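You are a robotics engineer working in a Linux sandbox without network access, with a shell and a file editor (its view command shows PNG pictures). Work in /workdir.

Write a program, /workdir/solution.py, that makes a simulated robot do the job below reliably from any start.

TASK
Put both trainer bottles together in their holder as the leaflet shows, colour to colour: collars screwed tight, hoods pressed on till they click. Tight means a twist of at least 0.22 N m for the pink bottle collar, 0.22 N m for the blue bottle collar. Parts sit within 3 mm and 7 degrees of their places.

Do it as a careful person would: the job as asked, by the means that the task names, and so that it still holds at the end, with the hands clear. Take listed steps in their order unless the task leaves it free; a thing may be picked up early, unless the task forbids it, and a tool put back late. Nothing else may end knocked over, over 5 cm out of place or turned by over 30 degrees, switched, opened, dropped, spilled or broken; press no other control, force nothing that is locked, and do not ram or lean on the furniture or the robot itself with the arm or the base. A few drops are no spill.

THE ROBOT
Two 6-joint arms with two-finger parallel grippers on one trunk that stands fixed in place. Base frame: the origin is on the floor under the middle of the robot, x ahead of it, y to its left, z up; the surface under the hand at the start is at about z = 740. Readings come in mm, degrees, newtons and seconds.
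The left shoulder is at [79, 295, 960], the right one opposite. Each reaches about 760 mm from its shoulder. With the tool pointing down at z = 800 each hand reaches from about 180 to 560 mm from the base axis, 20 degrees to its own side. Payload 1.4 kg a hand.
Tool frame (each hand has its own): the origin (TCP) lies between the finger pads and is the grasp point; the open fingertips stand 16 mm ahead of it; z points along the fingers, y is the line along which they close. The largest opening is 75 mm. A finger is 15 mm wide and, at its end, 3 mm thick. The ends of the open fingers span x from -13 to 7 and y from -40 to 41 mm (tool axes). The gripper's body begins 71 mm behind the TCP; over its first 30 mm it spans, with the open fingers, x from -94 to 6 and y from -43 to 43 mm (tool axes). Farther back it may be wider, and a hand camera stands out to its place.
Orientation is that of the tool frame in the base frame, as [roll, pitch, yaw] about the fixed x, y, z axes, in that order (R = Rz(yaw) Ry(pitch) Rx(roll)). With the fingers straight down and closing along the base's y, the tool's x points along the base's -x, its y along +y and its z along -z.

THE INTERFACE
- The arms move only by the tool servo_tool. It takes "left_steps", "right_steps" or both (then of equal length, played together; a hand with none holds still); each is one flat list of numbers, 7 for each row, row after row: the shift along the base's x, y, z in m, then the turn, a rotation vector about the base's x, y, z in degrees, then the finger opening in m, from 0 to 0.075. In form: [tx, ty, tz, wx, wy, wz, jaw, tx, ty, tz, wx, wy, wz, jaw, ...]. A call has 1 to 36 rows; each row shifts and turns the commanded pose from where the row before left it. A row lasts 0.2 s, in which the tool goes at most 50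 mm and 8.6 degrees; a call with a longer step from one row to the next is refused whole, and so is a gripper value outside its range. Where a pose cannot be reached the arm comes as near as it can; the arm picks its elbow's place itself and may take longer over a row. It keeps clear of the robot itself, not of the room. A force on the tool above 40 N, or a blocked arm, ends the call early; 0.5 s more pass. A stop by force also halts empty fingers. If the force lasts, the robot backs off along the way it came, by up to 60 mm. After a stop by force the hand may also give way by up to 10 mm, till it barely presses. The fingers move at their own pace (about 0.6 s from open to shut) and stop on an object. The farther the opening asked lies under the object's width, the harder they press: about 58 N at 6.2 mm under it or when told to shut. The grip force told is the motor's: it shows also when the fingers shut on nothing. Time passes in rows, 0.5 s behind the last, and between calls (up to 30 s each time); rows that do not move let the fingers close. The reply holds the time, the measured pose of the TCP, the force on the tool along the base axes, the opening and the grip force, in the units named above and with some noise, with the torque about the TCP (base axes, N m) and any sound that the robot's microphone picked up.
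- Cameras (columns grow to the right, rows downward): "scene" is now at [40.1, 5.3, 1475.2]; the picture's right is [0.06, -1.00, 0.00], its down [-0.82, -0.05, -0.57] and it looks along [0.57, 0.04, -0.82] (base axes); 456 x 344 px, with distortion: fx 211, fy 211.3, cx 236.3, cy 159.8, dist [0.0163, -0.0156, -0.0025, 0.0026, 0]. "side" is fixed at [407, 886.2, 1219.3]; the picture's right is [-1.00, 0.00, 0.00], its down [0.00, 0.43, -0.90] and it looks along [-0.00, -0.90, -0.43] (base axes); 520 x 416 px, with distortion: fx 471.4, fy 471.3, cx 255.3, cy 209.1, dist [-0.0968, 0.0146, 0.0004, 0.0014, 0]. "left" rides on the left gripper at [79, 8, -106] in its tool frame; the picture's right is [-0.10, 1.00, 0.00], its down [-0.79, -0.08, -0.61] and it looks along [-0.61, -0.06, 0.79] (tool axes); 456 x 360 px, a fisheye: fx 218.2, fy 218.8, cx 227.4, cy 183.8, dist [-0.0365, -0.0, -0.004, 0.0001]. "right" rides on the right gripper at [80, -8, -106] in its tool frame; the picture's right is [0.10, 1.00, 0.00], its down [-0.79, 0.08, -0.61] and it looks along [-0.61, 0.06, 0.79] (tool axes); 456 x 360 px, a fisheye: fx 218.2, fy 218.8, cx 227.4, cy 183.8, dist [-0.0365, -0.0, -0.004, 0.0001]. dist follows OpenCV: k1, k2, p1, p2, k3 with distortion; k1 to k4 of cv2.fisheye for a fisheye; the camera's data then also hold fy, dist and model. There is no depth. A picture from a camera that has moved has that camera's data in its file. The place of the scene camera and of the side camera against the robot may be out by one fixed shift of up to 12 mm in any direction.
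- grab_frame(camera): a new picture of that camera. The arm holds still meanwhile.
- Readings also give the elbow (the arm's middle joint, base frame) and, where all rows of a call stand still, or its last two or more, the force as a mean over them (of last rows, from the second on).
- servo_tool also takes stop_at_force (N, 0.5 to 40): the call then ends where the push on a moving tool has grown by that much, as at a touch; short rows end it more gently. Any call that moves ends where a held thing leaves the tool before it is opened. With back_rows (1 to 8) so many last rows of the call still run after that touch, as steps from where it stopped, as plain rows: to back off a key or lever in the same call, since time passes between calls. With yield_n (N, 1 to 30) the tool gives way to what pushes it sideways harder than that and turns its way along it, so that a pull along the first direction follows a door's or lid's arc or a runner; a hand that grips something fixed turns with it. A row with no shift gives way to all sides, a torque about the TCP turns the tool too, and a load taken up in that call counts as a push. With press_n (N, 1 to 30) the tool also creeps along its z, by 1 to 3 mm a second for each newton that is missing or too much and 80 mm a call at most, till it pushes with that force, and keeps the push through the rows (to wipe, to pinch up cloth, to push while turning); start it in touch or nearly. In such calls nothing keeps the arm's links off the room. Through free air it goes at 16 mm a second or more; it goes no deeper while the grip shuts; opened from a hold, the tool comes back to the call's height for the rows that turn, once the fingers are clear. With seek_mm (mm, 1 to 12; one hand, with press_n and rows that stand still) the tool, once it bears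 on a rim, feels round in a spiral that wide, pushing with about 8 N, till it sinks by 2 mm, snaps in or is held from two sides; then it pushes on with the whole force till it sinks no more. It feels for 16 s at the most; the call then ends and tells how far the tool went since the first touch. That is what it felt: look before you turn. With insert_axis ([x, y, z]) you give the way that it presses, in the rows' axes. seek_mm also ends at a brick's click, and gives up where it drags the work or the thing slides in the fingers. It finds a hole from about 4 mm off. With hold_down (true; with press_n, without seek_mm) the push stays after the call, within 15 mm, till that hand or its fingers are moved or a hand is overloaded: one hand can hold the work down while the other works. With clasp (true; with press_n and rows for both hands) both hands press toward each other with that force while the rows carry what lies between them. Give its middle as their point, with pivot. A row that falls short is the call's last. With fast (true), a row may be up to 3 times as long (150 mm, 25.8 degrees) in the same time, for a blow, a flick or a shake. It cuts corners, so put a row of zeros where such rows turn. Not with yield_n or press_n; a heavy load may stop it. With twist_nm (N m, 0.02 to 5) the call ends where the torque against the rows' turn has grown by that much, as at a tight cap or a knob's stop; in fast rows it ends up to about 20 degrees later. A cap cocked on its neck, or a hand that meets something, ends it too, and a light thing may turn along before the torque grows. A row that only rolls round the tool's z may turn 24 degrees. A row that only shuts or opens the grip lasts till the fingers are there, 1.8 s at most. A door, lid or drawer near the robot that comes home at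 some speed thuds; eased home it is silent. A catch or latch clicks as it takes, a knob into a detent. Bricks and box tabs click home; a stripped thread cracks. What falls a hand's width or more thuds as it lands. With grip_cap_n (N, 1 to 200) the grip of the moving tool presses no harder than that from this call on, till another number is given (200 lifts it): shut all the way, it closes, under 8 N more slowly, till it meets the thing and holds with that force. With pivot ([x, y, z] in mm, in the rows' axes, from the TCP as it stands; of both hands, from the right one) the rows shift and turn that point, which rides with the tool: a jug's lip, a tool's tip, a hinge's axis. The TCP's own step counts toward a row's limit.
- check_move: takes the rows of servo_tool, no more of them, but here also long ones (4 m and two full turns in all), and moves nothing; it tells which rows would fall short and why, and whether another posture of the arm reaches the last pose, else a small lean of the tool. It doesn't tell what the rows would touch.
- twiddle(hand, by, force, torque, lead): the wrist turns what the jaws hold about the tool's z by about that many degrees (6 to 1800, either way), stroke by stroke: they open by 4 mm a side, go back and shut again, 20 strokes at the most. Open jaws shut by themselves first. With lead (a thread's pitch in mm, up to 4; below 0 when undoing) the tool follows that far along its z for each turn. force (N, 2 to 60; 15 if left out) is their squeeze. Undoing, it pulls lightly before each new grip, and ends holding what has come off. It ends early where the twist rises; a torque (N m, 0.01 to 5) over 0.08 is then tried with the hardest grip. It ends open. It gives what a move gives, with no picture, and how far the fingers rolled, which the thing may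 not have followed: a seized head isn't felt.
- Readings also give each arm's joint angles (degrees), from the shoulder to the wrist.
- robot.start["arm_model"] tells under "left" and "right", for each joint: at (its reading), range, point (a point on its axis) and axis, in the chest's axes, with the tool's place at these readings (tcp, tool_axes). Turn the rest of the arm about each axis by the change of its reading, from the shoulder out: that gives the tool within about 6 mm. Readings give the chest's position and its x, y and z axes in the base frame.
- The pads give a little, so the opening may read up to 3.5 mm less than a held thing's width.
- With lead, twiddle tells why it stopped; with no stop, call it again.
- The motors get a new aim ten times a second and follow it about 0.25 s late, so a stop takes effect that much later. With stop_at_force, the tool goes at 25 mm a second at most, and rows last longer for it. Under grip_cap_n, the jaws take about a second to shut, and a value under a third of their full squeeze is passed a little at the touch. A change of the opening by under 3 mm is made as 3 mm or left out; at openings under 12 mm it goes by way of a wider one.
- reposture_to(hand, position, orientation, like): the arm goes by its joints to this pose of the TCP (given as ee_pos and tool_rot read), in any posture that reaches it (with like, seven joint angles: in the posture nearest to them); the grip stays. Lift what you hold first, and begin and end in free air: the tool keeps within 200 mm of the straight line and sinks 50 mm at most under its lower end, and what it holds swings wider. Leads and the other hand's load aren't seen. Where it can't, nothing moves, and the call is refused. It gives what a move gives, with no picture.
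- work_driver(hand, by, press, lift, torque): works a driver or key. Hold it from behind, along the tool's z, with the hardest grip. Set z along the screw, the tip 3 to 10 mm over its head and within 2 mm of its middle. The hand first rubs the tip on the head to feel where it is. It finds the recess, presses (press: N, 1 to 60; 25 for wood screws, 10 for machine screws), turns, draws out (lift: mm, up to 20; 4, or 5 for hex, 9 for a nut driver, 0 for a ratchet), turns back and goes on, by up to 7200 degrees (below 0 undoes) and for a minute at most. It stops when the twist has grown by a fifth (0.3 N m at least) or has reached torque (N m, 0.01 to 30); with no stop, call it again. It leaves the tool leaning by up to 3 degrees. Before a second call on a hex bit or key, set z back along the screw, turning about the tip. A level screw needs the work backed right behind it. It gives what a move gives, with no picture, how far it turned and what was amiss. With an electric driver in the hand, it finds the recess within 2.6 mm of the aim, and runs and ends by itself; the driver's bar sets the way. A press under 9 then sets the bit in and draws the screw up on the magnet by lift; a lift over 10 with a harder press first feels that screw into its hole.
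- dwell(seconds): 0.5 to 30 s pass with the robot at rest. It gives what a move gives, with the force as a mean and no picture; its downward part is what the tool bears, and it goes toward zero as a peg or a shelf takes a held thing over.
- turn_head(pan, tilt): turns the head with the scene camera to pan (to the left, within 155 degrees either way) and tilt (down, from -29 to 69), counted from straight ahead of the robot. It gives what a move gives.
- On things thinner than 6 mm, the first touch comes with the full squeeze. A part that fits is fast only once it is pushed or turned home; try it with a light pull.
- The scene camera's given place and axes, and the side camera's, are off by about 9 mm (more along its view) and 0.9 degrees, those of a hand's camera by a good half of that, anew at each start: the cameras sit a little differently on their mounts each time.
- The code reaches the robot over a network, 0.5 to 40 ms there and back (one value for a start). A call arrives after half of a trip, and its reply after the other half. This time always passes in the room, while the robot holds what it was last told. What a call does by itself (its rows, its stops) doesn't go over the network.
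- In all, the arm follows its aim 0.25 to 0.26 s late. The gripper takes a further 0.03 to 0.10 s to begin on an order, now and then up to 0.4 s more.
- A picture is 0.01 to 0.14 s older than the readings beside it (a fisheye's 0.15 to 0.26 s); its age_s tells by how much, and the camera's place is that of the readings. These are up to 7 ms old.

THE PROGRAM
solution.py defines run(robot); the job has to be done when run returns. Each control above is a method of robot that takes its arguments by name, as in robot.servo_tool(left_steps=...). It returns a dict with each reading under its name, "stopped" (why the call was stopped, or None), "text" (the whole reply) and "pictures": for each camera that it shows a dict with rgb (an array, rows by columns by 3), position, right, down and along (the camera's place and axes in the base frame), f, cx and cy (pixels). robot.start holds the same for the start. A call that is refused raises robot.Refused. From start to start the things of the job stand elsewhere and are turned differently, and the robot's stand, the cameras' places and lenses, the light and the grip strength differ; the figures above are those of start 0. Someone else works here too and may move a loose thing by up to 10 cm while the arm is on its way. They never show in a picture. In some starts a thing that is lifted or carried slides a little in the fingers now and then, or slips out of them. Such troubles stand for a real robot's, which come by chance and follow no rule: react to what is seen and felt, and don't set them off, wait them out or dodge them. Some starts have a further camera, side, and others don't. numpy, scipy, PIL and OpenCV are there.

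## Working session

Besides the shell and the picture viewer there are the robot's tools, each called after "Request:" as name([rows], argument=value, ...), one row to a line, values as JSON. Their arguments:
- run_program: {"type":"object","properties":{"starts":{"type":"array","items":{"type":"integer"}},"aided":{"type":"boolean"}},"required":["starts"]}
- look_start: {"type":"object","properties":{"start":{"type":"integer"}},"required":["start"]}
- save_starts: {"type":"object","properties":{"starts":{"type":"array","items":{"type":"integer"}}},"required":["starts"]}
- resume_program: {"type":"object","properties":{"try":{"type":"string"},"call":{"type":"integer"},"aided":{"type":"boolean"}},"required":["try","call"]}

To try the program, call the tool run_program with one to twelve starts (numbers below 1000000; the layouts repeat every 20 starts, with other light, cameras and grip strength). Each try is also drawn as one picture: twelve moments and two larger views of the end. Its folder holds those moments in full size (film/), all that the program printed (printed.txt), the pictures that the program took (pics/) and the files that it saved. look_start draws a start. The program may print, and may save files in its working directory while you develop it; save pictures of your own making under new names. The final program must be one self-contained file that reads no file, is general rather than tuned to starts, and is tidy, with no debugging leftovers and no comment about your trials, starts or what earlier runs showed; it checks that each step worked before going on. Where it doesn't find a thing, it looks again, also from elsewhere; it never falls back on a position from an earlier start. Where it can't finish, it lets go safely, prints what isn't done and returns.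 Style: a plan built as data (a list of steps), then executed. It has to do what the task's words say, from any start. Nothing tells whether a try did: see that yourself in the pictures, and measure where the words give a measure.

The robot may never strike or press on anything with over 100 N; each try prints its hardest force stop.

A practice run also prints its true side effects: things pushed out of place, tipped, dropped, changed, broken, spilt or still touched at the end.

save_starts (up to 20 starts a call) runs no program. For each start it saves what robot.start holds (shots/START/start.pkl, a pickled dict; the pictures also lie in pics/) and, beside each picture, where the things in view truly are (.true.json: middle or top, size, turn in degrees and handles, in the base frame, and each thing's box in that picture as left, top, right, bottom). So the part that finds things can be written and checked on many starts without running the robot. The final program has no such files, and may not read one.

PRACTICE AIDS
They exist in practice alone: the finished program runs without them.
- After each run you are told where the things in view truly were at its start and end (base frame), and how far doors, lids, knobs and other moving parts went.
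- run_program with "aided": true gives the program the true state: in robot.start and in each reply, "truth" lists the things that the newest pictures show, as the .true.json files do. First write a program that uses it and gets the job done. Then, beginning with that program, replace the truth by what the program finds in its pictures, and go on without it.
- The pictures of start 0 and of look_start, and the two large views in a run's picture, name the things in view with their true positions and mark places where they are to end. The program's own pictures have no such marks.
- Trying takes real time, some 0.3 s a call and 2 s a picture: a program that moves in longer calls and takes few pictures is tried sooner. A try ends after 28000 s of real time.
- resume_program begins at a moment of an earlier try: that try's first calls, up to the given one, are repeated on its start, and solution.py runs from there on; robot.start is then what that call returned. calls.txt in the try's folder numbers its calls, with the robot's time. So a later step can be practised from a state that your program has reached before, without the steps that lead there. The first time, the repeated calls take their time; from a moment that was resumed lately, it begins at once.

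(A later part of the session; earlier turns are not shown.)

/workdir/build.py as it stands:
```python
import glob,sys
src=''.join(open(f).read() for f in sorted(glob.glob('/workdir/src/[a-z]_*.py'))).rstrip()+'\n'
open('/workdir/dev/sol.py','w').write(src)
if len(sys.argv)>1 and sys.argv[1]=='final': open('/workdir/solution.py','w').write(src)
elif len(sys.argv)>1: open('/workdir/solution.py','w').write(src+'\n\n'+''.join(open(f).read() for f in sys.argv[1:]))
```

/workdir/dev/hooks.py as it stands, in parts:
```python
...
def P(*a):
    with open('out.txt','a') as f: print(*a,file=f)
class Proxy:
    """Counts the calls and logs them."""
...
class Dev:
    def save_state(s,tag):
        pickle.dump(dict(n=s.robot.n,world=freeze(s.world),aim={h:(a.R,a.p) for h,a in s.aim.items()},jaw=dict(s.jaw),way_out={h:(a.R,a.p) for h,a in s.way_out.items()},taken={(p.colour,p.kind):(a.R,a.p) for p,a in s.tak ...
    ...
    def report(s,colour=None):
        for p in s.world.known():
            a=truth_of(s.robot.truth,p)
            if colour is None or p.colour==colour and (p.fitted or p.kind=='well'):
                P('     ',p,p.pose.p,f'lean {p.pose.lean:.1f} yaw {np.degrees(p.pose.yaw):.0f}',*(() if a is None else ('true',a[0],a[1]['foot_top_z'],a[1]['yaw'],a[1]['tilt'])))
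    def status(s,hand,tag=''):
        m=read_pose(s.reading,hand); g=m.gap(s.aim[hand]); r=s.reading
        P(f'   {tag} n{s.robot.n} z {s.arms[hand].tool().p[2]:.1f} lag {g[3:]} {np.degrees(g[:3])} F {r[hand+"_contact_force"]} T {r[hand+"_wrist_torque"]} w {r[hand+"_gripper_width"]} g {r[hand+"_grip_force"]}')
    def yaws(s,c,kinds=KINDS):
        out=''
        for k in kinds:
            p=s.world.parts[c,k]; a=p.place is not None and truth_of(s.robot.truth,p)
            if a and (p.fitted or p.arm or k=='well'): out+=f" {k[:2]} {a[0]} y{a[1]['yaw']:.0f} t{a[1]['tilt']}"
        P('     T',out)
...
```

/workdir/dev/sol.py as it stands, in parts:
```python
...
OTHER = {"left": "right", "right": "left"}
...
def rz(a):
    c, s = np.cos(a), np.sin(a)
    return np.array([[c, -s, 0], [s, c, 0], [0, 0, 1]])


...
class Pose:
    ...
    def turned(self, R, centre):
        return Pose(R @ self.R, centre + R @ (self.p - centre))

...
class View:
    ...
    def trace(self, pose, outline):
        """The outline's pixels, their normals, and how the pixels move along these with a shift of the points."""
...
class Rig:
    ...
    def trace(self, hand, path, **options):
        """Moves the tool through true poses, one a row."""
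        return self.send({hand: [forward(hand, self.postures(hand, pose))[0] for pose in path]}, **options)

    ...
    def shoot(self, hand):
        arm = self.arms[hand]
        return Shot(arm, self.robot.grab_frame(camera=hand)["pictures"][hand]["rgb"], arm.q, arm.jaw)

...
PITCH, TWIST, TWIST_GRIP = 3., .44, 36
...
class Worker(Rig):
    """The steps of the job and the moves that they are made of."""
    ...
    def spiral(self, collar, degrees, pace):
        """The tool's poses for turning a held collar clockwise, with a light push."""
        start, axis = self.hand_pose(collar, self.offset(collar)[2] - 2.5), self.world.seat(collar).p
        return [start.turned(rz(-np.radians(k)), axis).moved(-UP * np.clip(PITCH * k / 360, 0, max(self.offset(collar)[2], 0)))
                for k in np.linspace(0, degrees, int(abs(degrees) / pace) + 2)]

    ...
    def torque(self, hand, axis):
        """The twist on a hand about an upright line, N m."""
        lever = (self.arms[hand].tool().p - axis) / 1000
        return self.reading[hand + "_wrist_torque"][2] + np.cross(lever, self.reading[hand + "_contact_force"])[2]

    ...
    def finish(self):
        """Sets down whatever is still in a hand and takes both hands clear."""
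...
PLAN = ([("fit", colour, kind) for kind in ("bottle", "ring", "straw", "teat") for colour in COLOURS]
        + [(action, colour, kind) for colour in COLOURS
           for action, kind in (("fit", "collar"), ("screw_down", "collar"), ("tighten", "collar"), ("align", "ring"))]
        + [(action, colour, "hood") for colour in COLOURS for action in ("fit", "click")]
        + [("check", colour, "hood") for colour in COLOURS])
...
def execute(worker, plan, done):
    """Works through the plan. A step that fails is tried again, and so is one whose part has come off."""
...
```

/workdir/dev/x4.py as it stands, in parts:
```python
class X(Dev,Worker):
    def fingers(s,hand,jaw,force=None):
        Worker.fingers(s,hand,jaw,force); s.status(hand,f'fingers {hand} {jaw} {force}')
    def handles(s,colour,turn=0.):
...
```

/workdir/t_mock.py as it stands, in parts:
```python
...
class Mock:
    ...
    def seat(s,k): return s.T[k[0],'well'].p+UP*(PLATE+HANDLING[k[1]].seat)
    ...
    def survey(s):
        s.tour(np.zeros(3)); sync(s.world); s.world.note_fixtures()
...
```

```bash
cd /workdir && cat src/g_skills.py
```

```text
# ---------------------------------------------------------------- the job

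IN_GRIP = np.r_[np.radians([1., 2., 1.5]), 1.3, .6, 1.3]
PITCH, TWIST, TWIST_GRIP = 3., .44, 36
MOST_PUSH = 33.


class Worker(Rig):
    """The steps of the job and the moves that they are made of."""

    def watch(self, hands, part):
        """The best support for a part in the hands' pictures; full if they can't show it."""
        return max((seen[part] for seen in map(self.look, hands) if part in seen), default=1.)

    def offset(self, part):
        return part.pose.p - self.world.seat(part).p

    def squeezing(self, hand, width):
        return abs(self.arms[hand].jaw - width) < 5 and self.reading[hand + "_grip_force"] > 2

    def post(self, way, part):
        """Sets the other hand where its camera sees the seat and it is out of the way."""
        world, how, seat = self.world, HANDLING[part.kind], self.world.seat(part).p
        tools = [way.tool(seat + UP * rise) for rise in np.linspace(0, how.clear + 20, 6)]
        tools += [way.tool(seat + UP * rise, turned) for turned in range(way.stroke, 0, -20) for rise in (0, 40)]
        visits = [self.postures(way.hand, tool) for tool in tools] + [self.arms[way.hand].q]
        stack, hand = [world.parts[part.colour, "well"], *world.stack(part.colour)], OTHER[way.hand]
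        post = plan_view(world, hand, seat + UP * how.rim, heading(way.tool(seat, way.stroke / 2)), visits, stack)
        self.withdraw(hand)
        self.jaw[hand] = OPEN
        self.travel(hand, rest_posture(hand) if post is None else post)

    def still_there(self, hand, part):
        """Tells whether the hand's camera shows a standing part at its place, or a little beside it."""
        self.world.loosen([part], spread(1, 2, 2, 1) * (not part.fitted))
        return (self.watch([hand], part) > SEEN
                or self.world.refit([self.shoot(hand)], part, [levelled(part.pose)], spread(1, 8, 6, 2)))

    def approach(self, hand, part, grip, way_in):
        """Brings the tool to a pose in a part's frame by sight, along the way in, or round the part if it is at it."""
        arm, blocked = self.arms[hand], None

        def goal(share):
            return (levelled(part.pose) @ grip).moved(share * way_in)

        start, end = (wrap(heading(tool) - bearing(hand, part.pose.p), 360) for tool in (arm.tool(), goal(0)))
        angles = np.radians(np.linspace(0, end - start, int(abs(end - start) / 7.7) + 2)[1:])
        swung = [arm.tool().turned(rz(angle), part.pose.p) for angle in angles]
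        if hand in self.way_out and norm(swung[-1].gap(goal(0)) * np.repeat([80, 1], 3)) < 8:
            self.trace(hand, swung)
        else:
            self.travel(hand, self.postures(hand, goal(1)))
            if not self.still_there(hand, part):
                raise Stuck(f"the {part} is not where it was")
            self.way_out[hand] = goal(1)
            self.glide(hand, goal(.5))
            if not self.still_there(hand, part):
                raise Stuck(f"the {part} is not where it was")
            blocked = self.glide(hand, goal(0), pace=10, stop_at_force=10)
        self.way_out[hand] = goal(1)
        self.look(hand)
        for _ in range(3):
            if not blocked and norm((arm.tool().p - goal(0).p) * [1, 1, 1.3]) > 1.3:
                blocked = self.glide(hand, goal(0), stop_at_force=8)
        if norm(arm.tool().p - goal(0).p) > 7:
            raise Stuck(f"the {hand} hand does not get to the {part}")

    def shut(self, hand, part, force):
        """Shuts the fingers on a part, higher up if they meet something wider."""
        width = HANDLING[part.kind].width
        for _ in range(3):
            if part.kind in SOFT:
                self.fingers(hand, width + 5, 200)
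                self.fingers(hand, width - 3)
            else:
                self.fingers(hand, 0, force)
            if self.squeezing(hand, width):
                return
            wider = self.arms[hand].jaw > width
            self.fingers(hand, opening(part))
            if not wider:
                break
            self.glide(hand, self.arms[hand].tool().moved(2 * UP))
        raise Stuck(f"the fingers did not get the {part}")

    def grasp(self, hand, part, grip, rise, force):
        """Gets a part between the fingers; from then on it goes with the hand."""
        arm = self.arms[hand]
        self.jaw[hand] = opening(part)
        self.approach(hand, part, grip, rise * UP)
        self.shut(hand, part, force)
        place = arm.tool().inverse() @ part.pose
        place.p -= (place.apply(UP * HANDLING[part.kind].grasp)[1]) * np.array([0, 1, 0])
        self.world.put(part, place, IN_GRIP, arm)

    def release(self, part, pose, deviations):
        hand = part.arm.hand
        self.fingers(hand, opening(part))
        self.world.put(part, pose, deviations)
        self.way_out[hand] = self.arms[hand].tool().moved(UP * (part.shape.top - HANDLING[part.kind].grasp + 30))

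    def holding(self, part):
        """Tells by the fingers and by sight whether a part is still in the hand, and how it sits there."""
        hand, how = part.arm.hand, HANDLING[part.kind]
        if not self.squeezing(hand, how.width):
            return False
        self.world.loosen([part], IN_GRIP)
        if self.watch([hand], part) > SURE:
            return True
        tool = part.arm.tool()
        guesses = [part.pose.turned(expm(tool.R[:, 1] * np.radians(swing)), tool.apply(PINCH)).moved(-slid * UP)
                   for swing in (0, -12, 12, -25, 25) for slid in (0, 5, 10)]
        return self.world.refit([self.shoot(hand)], part, guesses, spread(5, 5, 4, 4))

    def check_hold(self, part):
        if not self.holding(part):
            raise Stuck(f"the {part} has left the hand")

    def hand_pose(self, part, height):
        """The tool pose that holds the part upright at a height over its seat."""
        seat, pose = self.world.seat(part), part.pose
        yaw = pose.yaw + (wrap(seat.yaw - pose.yaw, np.pi) if part.kind == "ring" else 0)
        return Pose(rz(yaw), seat.p + UP * height) @ part.place.inverse()

    def bring(self, part, height):
        """Moves a held part to a height over its seat and looks at it from both hands."""
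        hand = part.arm.hand
        self.glide(hand, self.hand_pose(part, height), pace=10)
        if self.watch([hand, OTHER[hand]], part) < SURE:
            self.check_hold(part)

    def take(self, part):
        hand, grip = plan_take(self.world, part)
        self.withdraw(hand)
        self.grasp(hand, part, grip, lift_of(self.world, part), HANDLING[part.kind].force)
        self.withdraw(hand)
        self.check_hold(part)

    def carry(self, part):
        """Takes a held part to above its seat and makes sure that the seat is there."""
        world, hand = self.world, part.arm.hand
        way = plan_put(world, hand, part, part.place.inverse())
        if way.merit == -np.inf:
            self.put_back(part)
            raise Stuck(f"no way to the seat of the {part} with this grip")
        self.post(way, part)
        world.unsettle()
        host = [world.parts[part.colour, "well"], *world.stack(part.colour)][-1]
        seen = [self.look(OTHER[hand])]
        self.travel(hand, self.postures(hand, way.tool(world.seat(part).p + UP * (HANDLING[part.kind].clear + 20))))
        self.check_hold(part)
        seen.append(self.look(hand))
        if max((s[host] for s in seen if host in s), default=1) < SEEN:
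            raise Stuck(f"the {host} is not where it was")
        return way

    def put_on(self, part):
        """Lines a held part up over its seat and lowers it till it is home or bears on something."""
        how, hand = HANDLING[part.kind], part.arm.hand
        self.way_out[hand] = self.hand_pose(part, how.clear + 20)
        if how.clear > how.mouth + 10:
            for _ in range(3):
                self.bring(part, how.clear + 5)
                if norm(self.offset(part)[:2]) < 2.5:
                    break
        self.bring(part, how.mouth + 12)
        for _ in range(4):
            for _ in range(4):
                self.bring(part, how.mouth + 4)
                if norm(self.offset(part)[:2]) < .8 and part.pose.lean < 1.5:
                    break
            self.glide(hand, self.hand_pose(part, how.drop), pace=5, stop_at_force=6, rest=2)
            self.world.loosen([part], IN_GRIP)
            self.world.unsettle()
            self.watch(SIDE, part)
            if self.offset(part)[2] < how.rest:
                return
        raise Stuck(f"the {part} does not go on")

    def put_back(self, part):
        """Sets a held part down where it was taken from."""
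        hand, above = part.arm.hand, self.taken_from[part].moved(UP * (HANDLING[part.kind].lift + 10))
        self.travel(hand, self.postures(hand, above @ part.place.inverse()))
        self.way_out[hand] = self.arms[hand].tool()
        self.glide(hand, self.taken_from[part] @ part.place.inverse(), pace=5, stop_at_force=6, rest=2)
        self.release(part, part.pose, spread(3, 3, 2, 2))

    def fit(self, part):
        """Step: puts a part on its seat; a collar is started on its thread."""
        if not part.arm:
            self.taken_from[part] = levelled(part.pose)
            self.take(part)
        way = self.carry(part)
        self.heard = ""
        self.put_on(part)
        part.fitted, hand, seat = True, way.hand, self.world.seat(part).p
        if part.kind == "collar":
            return self.twist(part, way.stroke)
        self.release(part, Pose(part.pose.R, np.r_[part.pose.p[:2], seat[2]]), spread(3, 3, 1.5, 2))
        self.withdraw(hand)
        support, offset = self.watch(SIDE, part), self.offset(part)
        if support < SEEN or norm(offset[:2]) > 2.6 or offset[2] > 3.5 or part.pose.lean > 6:
            part.fitted = False
            raise Stuck(f"the {part} does not sit right")

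    def spiral(self, collar, degrees, pace):
        """The tool's poses for turning a held collar clockwise, with a light push."""
        start, axis = self.hand_pose(collar, self.offset(collar)[2] - 2.5), self.world.seat(collar).p
        return [start.turned(rz(-np.radians(k)), axis).moved(-UP * np.clip(PITCH * k / 360, 0, max(self.offset(collar)[2], 0)))
                for k in np.linspace(0, degrees, int(abs(degrees) / pace) + 2)]

    def let_collar_go(self, collar):
        seat = self.world.seat(collar).p
        self.release(collar, upright(seat + UP * max(self.offset(collar)[2], 0)), spread(.5, 1, .5, 1.2))
        self.world.unsettle()

    def twist(self, collar, degrees):
        self.trace(collar.arm.hand, self.spiral(collar, degrees, 7.7), twist_nm=.3)
        self.let_collar_go(collar)

    def grasp_collar(self, collar, way, turned=0.):
        grip = levelled(collar.pose).inverse() @ way.tool(collar.pose.p, turned)
        self.grasp(way.hand, collar, grip, 45, TWIST_GRIP)

    def wrench(self, collar):
        """The way to turn a collar in long strokes, with the other hand looking on."""
        way = plan_work(self.world, collar, [grip_on("collar", 0, tilt) for tilt in TILTS])
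        self.post(way, collar)
        return way

    def handles(self, colour, expected_turn=0.):
        """The direction of a ring's handles in degrees, by sight."""
        world, ring = self.world, self.world.parts[colour, "ring"]
        world.put(ring, upright(world.seat(ring).p, np.degrees(ring.pose.yaw) - expected_turn), spread(1, 4, .8, .7))
        shots = [self.shoot(hand) for hand in SIDE]
        guesses = [upright(ring.pose.p, np.degrees(ring.pose.yaw) + k) for k in range(0, 180, 12)]
        if not world.refit(shots, ring, guesses, spread(1, 9, 1.5, 1.5)):
            raise Stuck(f"the handles of the {ring} don't show")
        for shot in shots:
            world.observe(shot)
        return np.degrees(ring.pose.yaw)

    def screw_down(self, collar):
        """Step: screws a collar down till the bottle turns along with it."""
        way, before = self.wrench(collar), self.handles(collar.colour)
        for _ in range(int(1400 / way.stroke)):
            self.grasp_collar(collar, way)
            self.twist(collar, way.stroke)
            after = self.handles(collar.colour)
            if (before - after + 5) % 180 > 5 + max(way.stroke / 5, 12) and self.offset(collar)[2] < 2:
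                return
            before = after
        raise Stuck(f"the {collar} does not go down its thread")

    def turn_bottle(self, collar, direction, tolerance):
        """Turns a bottle by its collar, always the tightening way, till the handles point in a direction (degrees)."""
        way, turn = None, 0.
        for _ in range(12):
            error = (self.handles(collar.colour, turn) - direction + tolerance) % 180 - tolerance
            if error < tolerance:
                return
            way = way or self.wrench(collar)
            turn = min(error, way.stroke)
            self.grasp_collar(collar, way, (way.stroke - turn) / 2)
            self.twist(collar, turn)
        raise Stuck(f"the {collar.colour} bottle does not turn as it should")

    def torque(self, hand, axis):
        """The twist on a hand about an upright line, N m."""
        lever = (self.arms[hand].tool().p - axis) / 1000
        return self.reading[hand + "_wrist_torque"][2] + np.cross(lever, self.reading[hand + "_contact_force"])[2]

    def tighten(self, collar):
        """Step: one hand holds the bottle while the other one tightens its collar."""
        world, bottle = self.world, self.world.parts[collar.colour, "bottle"]
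        hold, way = plan_tightening(world, collar)
        self.turn_bottle(collar, hold.spin, 10)
        for hand in SIDE:
            self.withdraw(hand)
            self.jaw[hand] = opening(collar)
        self.travel(way.hand, self.postures(way.hand, way.tool(collar.pose.p + 45 * UP)))
        tool = hold.tool(bottle.pose.p)
        self.approach(hold.hand, bottle, levelled(bottle.pose).inverse() @ tool, -SIDE_APPROACH * tool.R[:, 2])
        self.shut(hold.hand, bottle, TWIST_GRIP)
        world.unsettle()
        for _ in range(8):
            self.grasp_collar(collar, way)
            tight = self.wring(collar, way)
            self.let_collar_go(collar)
            if tight:
                self.fingers(hold.hand, opening(bottle))
                self.withdraw(way.hand)
                return self.withdraw(hold.hand)
        raise Stuck(f"the {collar} does not get tight")

    def wring(self, collar, way):
        """Turns a held collar on in small steps; tells whether both hands feel the full twist."""
        axis = self.world.seat(collar).p
        for tool in self.spiral(collar, way.stroke, 2):
            self.trace(way.hand, [tool], rest=3)
            if min(self.torque(way.hand, axis), -self.torque(OTHER[way.hand], axis)) > TWIST:
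                return True
        return False

    def align(self, ring):
        """Step: turns a bottle till its handles lie along the holder."""
        collar = self.world.parts[ring.colour, "collar"]
        self.turn_bottle(collar, np.degrees(self.world.seat(ring).yaw), 2.5)

    def check(self, hood):
        """Step: makes sure that a finished bottle still wears its hood and has its handles along the holder."""
        collar = self.world.parts[hood.colour, "collar"]
        self.wrench(collar)
        self.world.unsettle()
        if self.watch(SIDE, hood) < SEEN:
            raise Stuck(f"the {hood} is not on its bottle")
        self.turn_bottle(collar, np.degrees(self.world.seat(hood).yaw), 4)

    def click(self, hood):
        """Step: pushes on a hood's top with shut fingers till it clicks."""
        way = plan_work(self.world, hood, [push_on("hood", tilt) for tilt in TILTS[1:]])
        hand, grip = way.hand, levelled(hood.pose).inverse() @ way.tool(hood.pose.p + 3 * UP)
        self.withdraw(hand)
        self.fingers(hand, 0, 200)
        self.approach(hand, hood, grip, 30 * UP)
        for _ in range(12):
            push = self.reading[hand + "_contact_force"][2]
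            if "snap" in self.heard and push > 15 or push > MOST_PUSH:
                break
            self.send({hand: [self.aim[hand].moved(-UP * np.clip((MOST_PUSH + 3 - push) / 6, 1, 3))]}, rest=2)
        self.withdraw(hand)
        self.world.loosen([hood], spread(1, 0, .5, 2))
        if self.watch(SIDE, hood) < SEEN or "snap" not in self.heard:
            raise Stuck(f"the {hood} has not clicked")

    def recover(self):
        """After a mishap: keeps what is safely in a hand, lets go of the rest, and looks where things are."""
        for part in self.world.known():
            if part.arm and part.fitted:
                self.let_collar_go(part)
            elif part.arm and not self.holding(part):
                self.fingers(part.arm.hand, OPEN)
                part.place = part.arm = None
        for hand, arm in self.arms.items():
            if not load_balls(self.world, arm) and self.jaw[hand] == 0 and arm.jaw > 5:
                self.fingers(hand, min(OPEN, arm.jaw + 15))
        for hand in SIDE:
            self.withdraw(hand)
        self.search()

    def finish(self):
        """Sets down whatever is still in a hand and takes both hands clear."""
        for part in self.world.known():
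            if part.arm:
                self.put_back(part)
        for hand in SIDE:
            self.withdraw(hand)
        for hand in SIDE:
            self.travel(hand, rest_posture(hand))


PLAN = ([("fit", colour, kind) for kind in ("bottle", "ring", "straw", "teat") for colour in COLOURS]
        + [(action, colour, kind) for colour in COLOURS
           for action, kind in (("fit", "collar"), ("screw_down", "collar"), ("tighten", "collar"), ("align", "ring"))]
        + [(action, colour, "hood") for colour in COLOURS for action in ("fit", "click")]
        + [("check", colour, "hood") for colour in COLOURS])
TRIES = 5


def execute(worker, plan, done):
    """Works through the plan. A step that fails is tried again, and so is one whose part has come off."""
    parts, failures = worker.world.parts, dict.fromkeys(plan, 0)
    while len(done) < len(plan) and max(failures.values()) < TRIES:
        step = action, colour, kind = next(step for step in plan if step not in done)
        try:
            if failures[step]:
                worker.recover()
                done -= {other for other in done if not parts[other[1:]].fitted}
                if step != next(other for other in plan if other not in done):
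                    continue
            for part in (parts[colour, kind], parts["pink", "well"], parts["blue", "well"]):
                if part.place is None:
                    raise Stuck(f"the {part} has not been found")
            getattr(worker, action)(parts[colour, kind])
            done.add(step)
        except (Stuck, worker.robot.Refused) as trouble:
            failures[step] += 1
            print(f"{action} {colour} {kind}: {trouble}")


def run(robot):
    worker, done = Worker(robot), set()
    worker.survey()
    execute(worker, PLAN, done)
    try:
        worker.finish()
    except (Stuck, robot.Refused) as trouble:
        print(f"The hands are not clear: {trouble}")
    left = [" ".join(step).replace("_", " ") for step in PLAN if step not in done]
    print("Not done: " + ", ".join(left) if left else "Both bottles are put together.")
```

```bash
cd /workdir && cat > dev/x5.py <<'EOF'
class X(Dev,Worker):
    back_test=False
    def fingers(s,hand,jaw,force=None):
        Worker.fingers(s,hand,jaw,force); s.status(hand,f'fingers {hand} {jaw} {force}')
    def handles(s,colour,turn=0.):
        y=Worker.handles(s,colour,turn); P('  handles',round(y,1)); s.yaws(colour,('well','bottle','ring','collar')); return y
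    def wring(s,collar,way):
        axis=s.world.seat(collar).p; o=OTHER[way.hand]; log=[(round(s.torque(way.hand,axis),2),round(-s.torque(o,axis),2))]; tight=False
        path=s.spiral(collar,way.stroke,2)
        for k,tool in enumerate(path):
            s.trace(way.hand,[tool],rest=3); log.append((round(s.torque(way.hand,axis),2),round(-s.torque(o,axis),2)))
            if min(s.torque(way.hand,axis),-s.torque(o,axis))>TWIST: tight=True; break
        P('  wring',way.hand,[(float(a),float(b)) for a,b in log],tight)
        if tight and s.back_test and collar.colour=='blue':
            s.back_test=False; s.shoot(way.hand); s.yaws(collar.colour,('well','bottle','ring','collar'))
            for j in range(1,12):
                tool=path[k].turned(rz(np.radians(2*j)),axis)
                s.trace(way.hand,[tool],rest=3); P('   back',2*j,round(s.torque(way.hand,axis),2),round(-s.torque(o,axis),2)); s.shoot(way.hand); s.yaws(collar.colour,('bottle','collar'))
            return False
        return tight
    def recover(s):
        P('  RECOVER',s.robot.n); Worker.recover(s); s.report()
def logged(name):
    def f(s,part):
        P(f'===== {name} {part} call {s.robot.n} t={s.robot.t} cpu={time.process_time():.0f}')
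        try: getattr(Worker,name)(s,part)
        except (Stuck,s.robot.Refused) as e: P('  FAIL',name,part,e); s.save_state(f'fail_{name}_{part.colour}_{part.kind}_{s.robot.n}'); raise
        s.yaws(part.colour); s.save_state(f'{name}_{part.colour}_{part.kind}')
    return f
for _n in ('fit','screw_down','tighten','align','click','check'): setattr(X,_n,logged(_n))
def run(robot):
    s,done=X(Proxy(robot)),set()
    s.back_test=os.getcwd()[-2:] in ('60','65')
    try:
        s.survey(); s.save_state('survey'); s.report()
        execute(s,PLAN,done)
        s.finish()
    except Exception: P(traceback.format_exc()); print(traceback.format_exc()[-300:])
    print('left',len(PLAN)-len(done),'t',s.robot.t,'calls',s.robot.n)
EOF
cat t_mock.py; python3 build.py dev/hooks.py dev/x5.py; (time python3 t_mock.py 3 -r) 2>&1 | tail -15
```

```text
"""Kinematic mock with perfect sight: python3 t_mock.py layout [dx dy] [-v]"""
import sys,os,pickle,time,traceback; sys.path.insert(0,'/workdir'); sys.path.insert(0,'/workdir/dev')
import numpy as np, sol as S, tl
from sol import *
from tools import truth_poses
from scipy.spatial.transform import Rotation
V='-v' in sys.argv; R='-r' in sys.argv; os.makedirs('/tmp/mockpics',exist_ok=True)
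COL=dict(pink=(225,120,140),blue=(50,110,185),green=(70,170,100),yellow=(225,185,90),white=(232,232,230),dark=(30,30,30))
class Mock:
    class Refused(Exception): pass
    def __init__(s,n,shift):
        s.start=pickle.load(open(f'/workdir/shots/{n}/start.pkl','rb')); s.pose={h:read_pose(s.start,h) for h in SIDE}; s.jaw={h:75 for h in SIDE}; s.t=0; s.calls=0; s.pics=0
        tp=truth_poses(tl.truth(n)); s.T={k:sorted(v,key=lambda t:-t.p[1]*(1 if k[0]=='pink' else -1))[0] for k,v in tp.items()}
        for c in COLOURS: s.T[c,'well']=s.T[c,'well'].moved(np.r_[shift,0])
        s.arm={h:Arm(h,s.start) for h in SIDE}; s.held={h:None for h in SIDE}; s.left=dict(pink=430.,blue=700.); s.wind=dict.fromkeys(COLOURS,0.); s.on=set(); s.heard=None; s.snapped=set(); s.push=dict.fromkeys(SIDE,0); s.worst=(99,)
        s.peak=dict.fromkeys(COLOURS,0.); s.discs=[Pose(np.eye(3),s.T[c,'ring'].p) for c in COLOURS]
    def tool(s,h): return s.arm[h].tool(inverse(h,s.pose[h]))
    def seat(s,k): return s.T[k[0],'well'].p+UP*(PLATE+HANDLING[k[1]].seat)
    def reply(s):
        r=dict(stopped=None,time_s=s.t,text='',heard=s.heard); s.heard=None
        for h,p in s.pose.items():
            q=np.degrees(inverse(h,p)); g=SIDE[h]; k=s.held[h] and s.held[h][0]
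            r.update({h+'_ee_pos':list(p.p),h+'_tool_rot':list(Rotation.from_matrix(p.R).as_euler('xyz',degrees=True)),h+'_joint angles':[-g*q[0],q[1],0,q[2],q[3],90-g*q[4],-g*q[5]],
              h+'_gripper_width':HANDLING[k[1]].width-1 if k else s.jaw[h],h+'_grip_force':15*bool(k),h+'_contact_force':[0,0,s.push[h]],h+'_wrist_torque':[0,0,s.wind[k[0]]*(1 if k[1]=='collar' else -1) if k else 0]})
        return r
    def row(s,h,r):
        before=s.tool(h); s.pose[h]=s.pose[h].nudged(np.r_[np.radians(r[3:6]),r[:3]*1000]); s.jaw[h]=r[6]*1000
        q=inverse(h,s.pose[h]); assert joint_room(q)>-4.5,('unreachable row',h,q)
        tool=s.tool(h)
        if s.held[h]:
            k,place=s.held[h]; c=k[0]
            if s.jaw[h]>HANDLING[k[1]].width:
                s.held[h]=None; s.wind[c]=0
                if norm((s.T[k].p-s.seat(k))[:2])<3:
                    s.on.add(k); s.T[k]=Pose(rz(s.T[k].yaw),s.seat(k)+UP*(s.left[c]/120*(k[1]=='collar')+3*(k[1]=='hood' and c not in s.snapped)))
            elif k[1]=='collar' and norm((s.T[k].p-s.seat(k))[:2])<3 and s.T[k].p[2]<s.seat(k)[2]+7:
                d=-np.degrees(before.gap(tool)[2]); used=min(max(d,0),s.left[c]); s.left[c]-=used; d-=used
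                if s.held[OTHER[h]]: s.wind[c]+=d/30; s.peak[c]=max(s.peak[c],s.wind[c])
                else:
                    assert d>-.5 or s.peak[c]>.22,('unscrews',d)
                    for kk in ('bottle','ring'): s.T[c,kk]=Pose(rz(-np.radians(d))@s.T[c,kk].R,s.T[c,kk].p)
                s.T[k]=Pose(rz(s.T[k].yaw),s.seat(k)+UP*s.left[c]/120)
            elif k not in s.on or k[1]!='bottle': s.T[k]=tool@place
        else:
            for k,P in s.T.items():
                if k[1]!='well' and s.jaw[h]<HANDLING[k[1]].width and s.was[h]>HANDLING[k[1]].width:
                    d=P.local(tool.apply(PINCH))
                    if norm(d[:2])<3 and abs(d[2]-HANDLING[k[1]].grasp+9*(k[1]=='bottle'))<(11 if k[1]=='bottle' else 3): s.held[h]=k,tool.inverse()@P
            s.push[h]=0
            for c in COLOURS:
                d=s.T[c,'hood'].local(tool.apply(np.array([FINGER_FRONT,0,FINGER_TIP])))
                if s.jaw[h]<1 and not s.held[h] and norm(d[:2])<4 and d[2]<44:
                    s.push[h]=4*(44-d[2])
                    if s.push[h]>17 and c not in s.snapped: s.snapped.add(c); s.heard='snap'; s.T[c,'hood']=s.T[c,'hood'].moved(-3*UP)
        s.was=dict(s.jaw)
    was=dict(left=75,right=75)
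    def servo_tool(s,**kw):
        rows={h:np.reshape(kw[h+'_steps'],(-1,7)) for h in SIDE if h+'_steps' in kw}; n=len(next(iter(rows.values()))); assert 0<n<=36
        for i in range(n):
            for h,R in rows.items():
                assert np.linalg.norm(R[i,:3])<=.05 and np.linalg.norm(R[i,3:6])<=8.6,R[i]
                s.row(h,R[i])
            B=[np.r_[placed(s.tool(h),gripper_balls(max(s.jaw[h],53*bool(s.held[h])))),link_balls(s.arm[h],inverse(h,s.pose[h]))] for h in SIDE]
            s.worst=min(s.worst,(round(gap(*B),1),s.calls))
        s.t+=n*.2+.5; s.calls+=1
        return s.reply()
    cache={}
    def grab_frame(s,camera):
        s.pics+=1; s.t+=.3; s.calls+=1
        if not R: return dict(pictures={camera:s.start['pictures'][camera]})
        arm=s.arm[camera]; cam=s.tool(camera)@arm.mount(); lens=arm.lens; rep=s.reply(); width=lambda h:rep[h+'_gripper_width']
        if camera not in s.cache: v,u=np.indices(lens.size); s.cache[camera]=lens.rays(np.c_[u.ravel(),v.ravel()].astype(float))
        local=s.cache[camera]; rays=local@cam.R.T; key=camera,round(width(camera))
        if key not in s.cache:
            m=arm.gripper_mask(key[1],3).ravel(); d=np.full(len(rays),np.inf); d[m]=first_hit(Gripper(key[1]),Pose(np.eye(3),np.zeros(3)),arm.mount().p,local[m]@arm.mount().R.T)[0]; s.cache[key]=d
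        depth=s.cache[key].copy(); im=np.where(np.isfinite(depth)[:,None],np.float32([30,30,30]),np.float32([170,172,165]))
        things=[(Gripper(width(OTHER[camera])),s.tool(OTHER[camera]),'dark')]+[(DISC,P,'white') for P in s.discs]
        for k,P in s.T.items():
            part=Part(k[1],k[0],P)
            for h in SIDE:
                if s.held[h] and s.held[h][0]==k: s.arm[h].jaw=width(h); part.arm=s.arm[h]; part.place=s.held[h][1]
            things.append((part.shape,P,part.paint))
        for shape,P,paint in things:
            d,what=first_hit(shape,P,cam.p,rays); k=np.nonzero(d<depth)[0]; depth[k]=d[k]; im[k]=COL[paint]
            if shape is SHAPES['bottle']: z=P.local(cam.p+rays[k]*d[k,None])[:,2]; im[k[(z<66.4)|(z>78.6)]]=COL['white']
        im=cv2.GaussianBlur(im.reshape(*lens.size,3),(0,0),.7)+np.random.default_rng(s.pics).normal(0,1.5,(*lens.size,3))
        im=np.clip(im,0,255).astype(np.uint8); cv2.imwrite(f'/tmp/mockpics/{s.calls:04d}.png',im[::-1,::-1,::-1]) if V else 0
        return dict(pictures={camera:dict(rgb=im)})
def main(n,shift,hook=None):
    os.chdir('/workdir'); m=Mock(n,shift)
    def sync(w):
        for k,p in w.parts.items(): p.place=p.arm.tool().inverse()@m.T[k] if p.arm else m.T[k]
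    def observe(w,shot,parts=None): sync(w); return {p:1. for p in w.known()}
    def survey(s):
        s.tour(np.zeros(3)); sync(s.world); s.world.note_fixtures()
    def calib(w,shots): w.cov[:54,:54]=np.diag(np.r_[Arm.SPREAD,Arm.SPREAD]**2)*np.diag(np.tile(np.r_[np.full(21,.01),np.ones(6)],2))
    if R: S.World.calibrate=calib
    else: S.Rig.survey=survey; S.World.observe=observe; S.World.refit=lambda w,*a:(sync(w),True)[1]; S.World.find=lambda w,*a:sync(w)
    if hook: hook(m)
    for name in ('fit','screw_down','tighten','align','click','check'):
        def wrapd(f,name=name):
            def g(s,part):
                t,c=m.t,time.process_time()
                try: f(s,part)
                except Stuck:
                    if V: traceback.print_exc()
                    raise
                finally:
                    if V: print(f'  {name} {part}: {m.t-t:.0f} s, cpu {time.process_time()-c:.1f}',m.worst,flush=True)
            return g
        setattr(S.Worker,name,wrapd(getattr(S.Worker,name)))
    t0=time.time(); print('== layout',n,shift,[m.T[c,'well'].p[:2].round() for c in COLOURS],flush=True)
    S.run(m); print('   t',round(m.t),'calls',m.calls,'pics',m.pics,'cpu',round(time.time()-t0),'on',len(m.on),'snap',len(m.snapped),{c:round(v,2) for c,v in m.peak.items()},'ring err',[round(np.degrees(wrap(m.T[c,'ring'].yaw-m.T[c,'well'].yaw,np.pi)),1) for c in COLOURS],'gap',m.worst,flush=True)
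if __name__=='__main__':
    a=[float(v) for v in sys.argv[1:] if v not in('-v','-r')]; main(int(a[0]),a[1:3] or [0,0])
== layout 3 [0, 0] [array([358.,  92.]), array([470.,  27.])]
Both bottles are put together.
   t 653 calls 593 pics 289 cpu 250 on 12 snap 2 {'pink': np.float64(0.48), 'blue': np.float64(0.48)} ring err [np.float64(0.0), np.float64(0.1)] gap (np.float64(15.6), 143)

real	4m10.048s
user	6m13.218s
sys	0m30.442s
```

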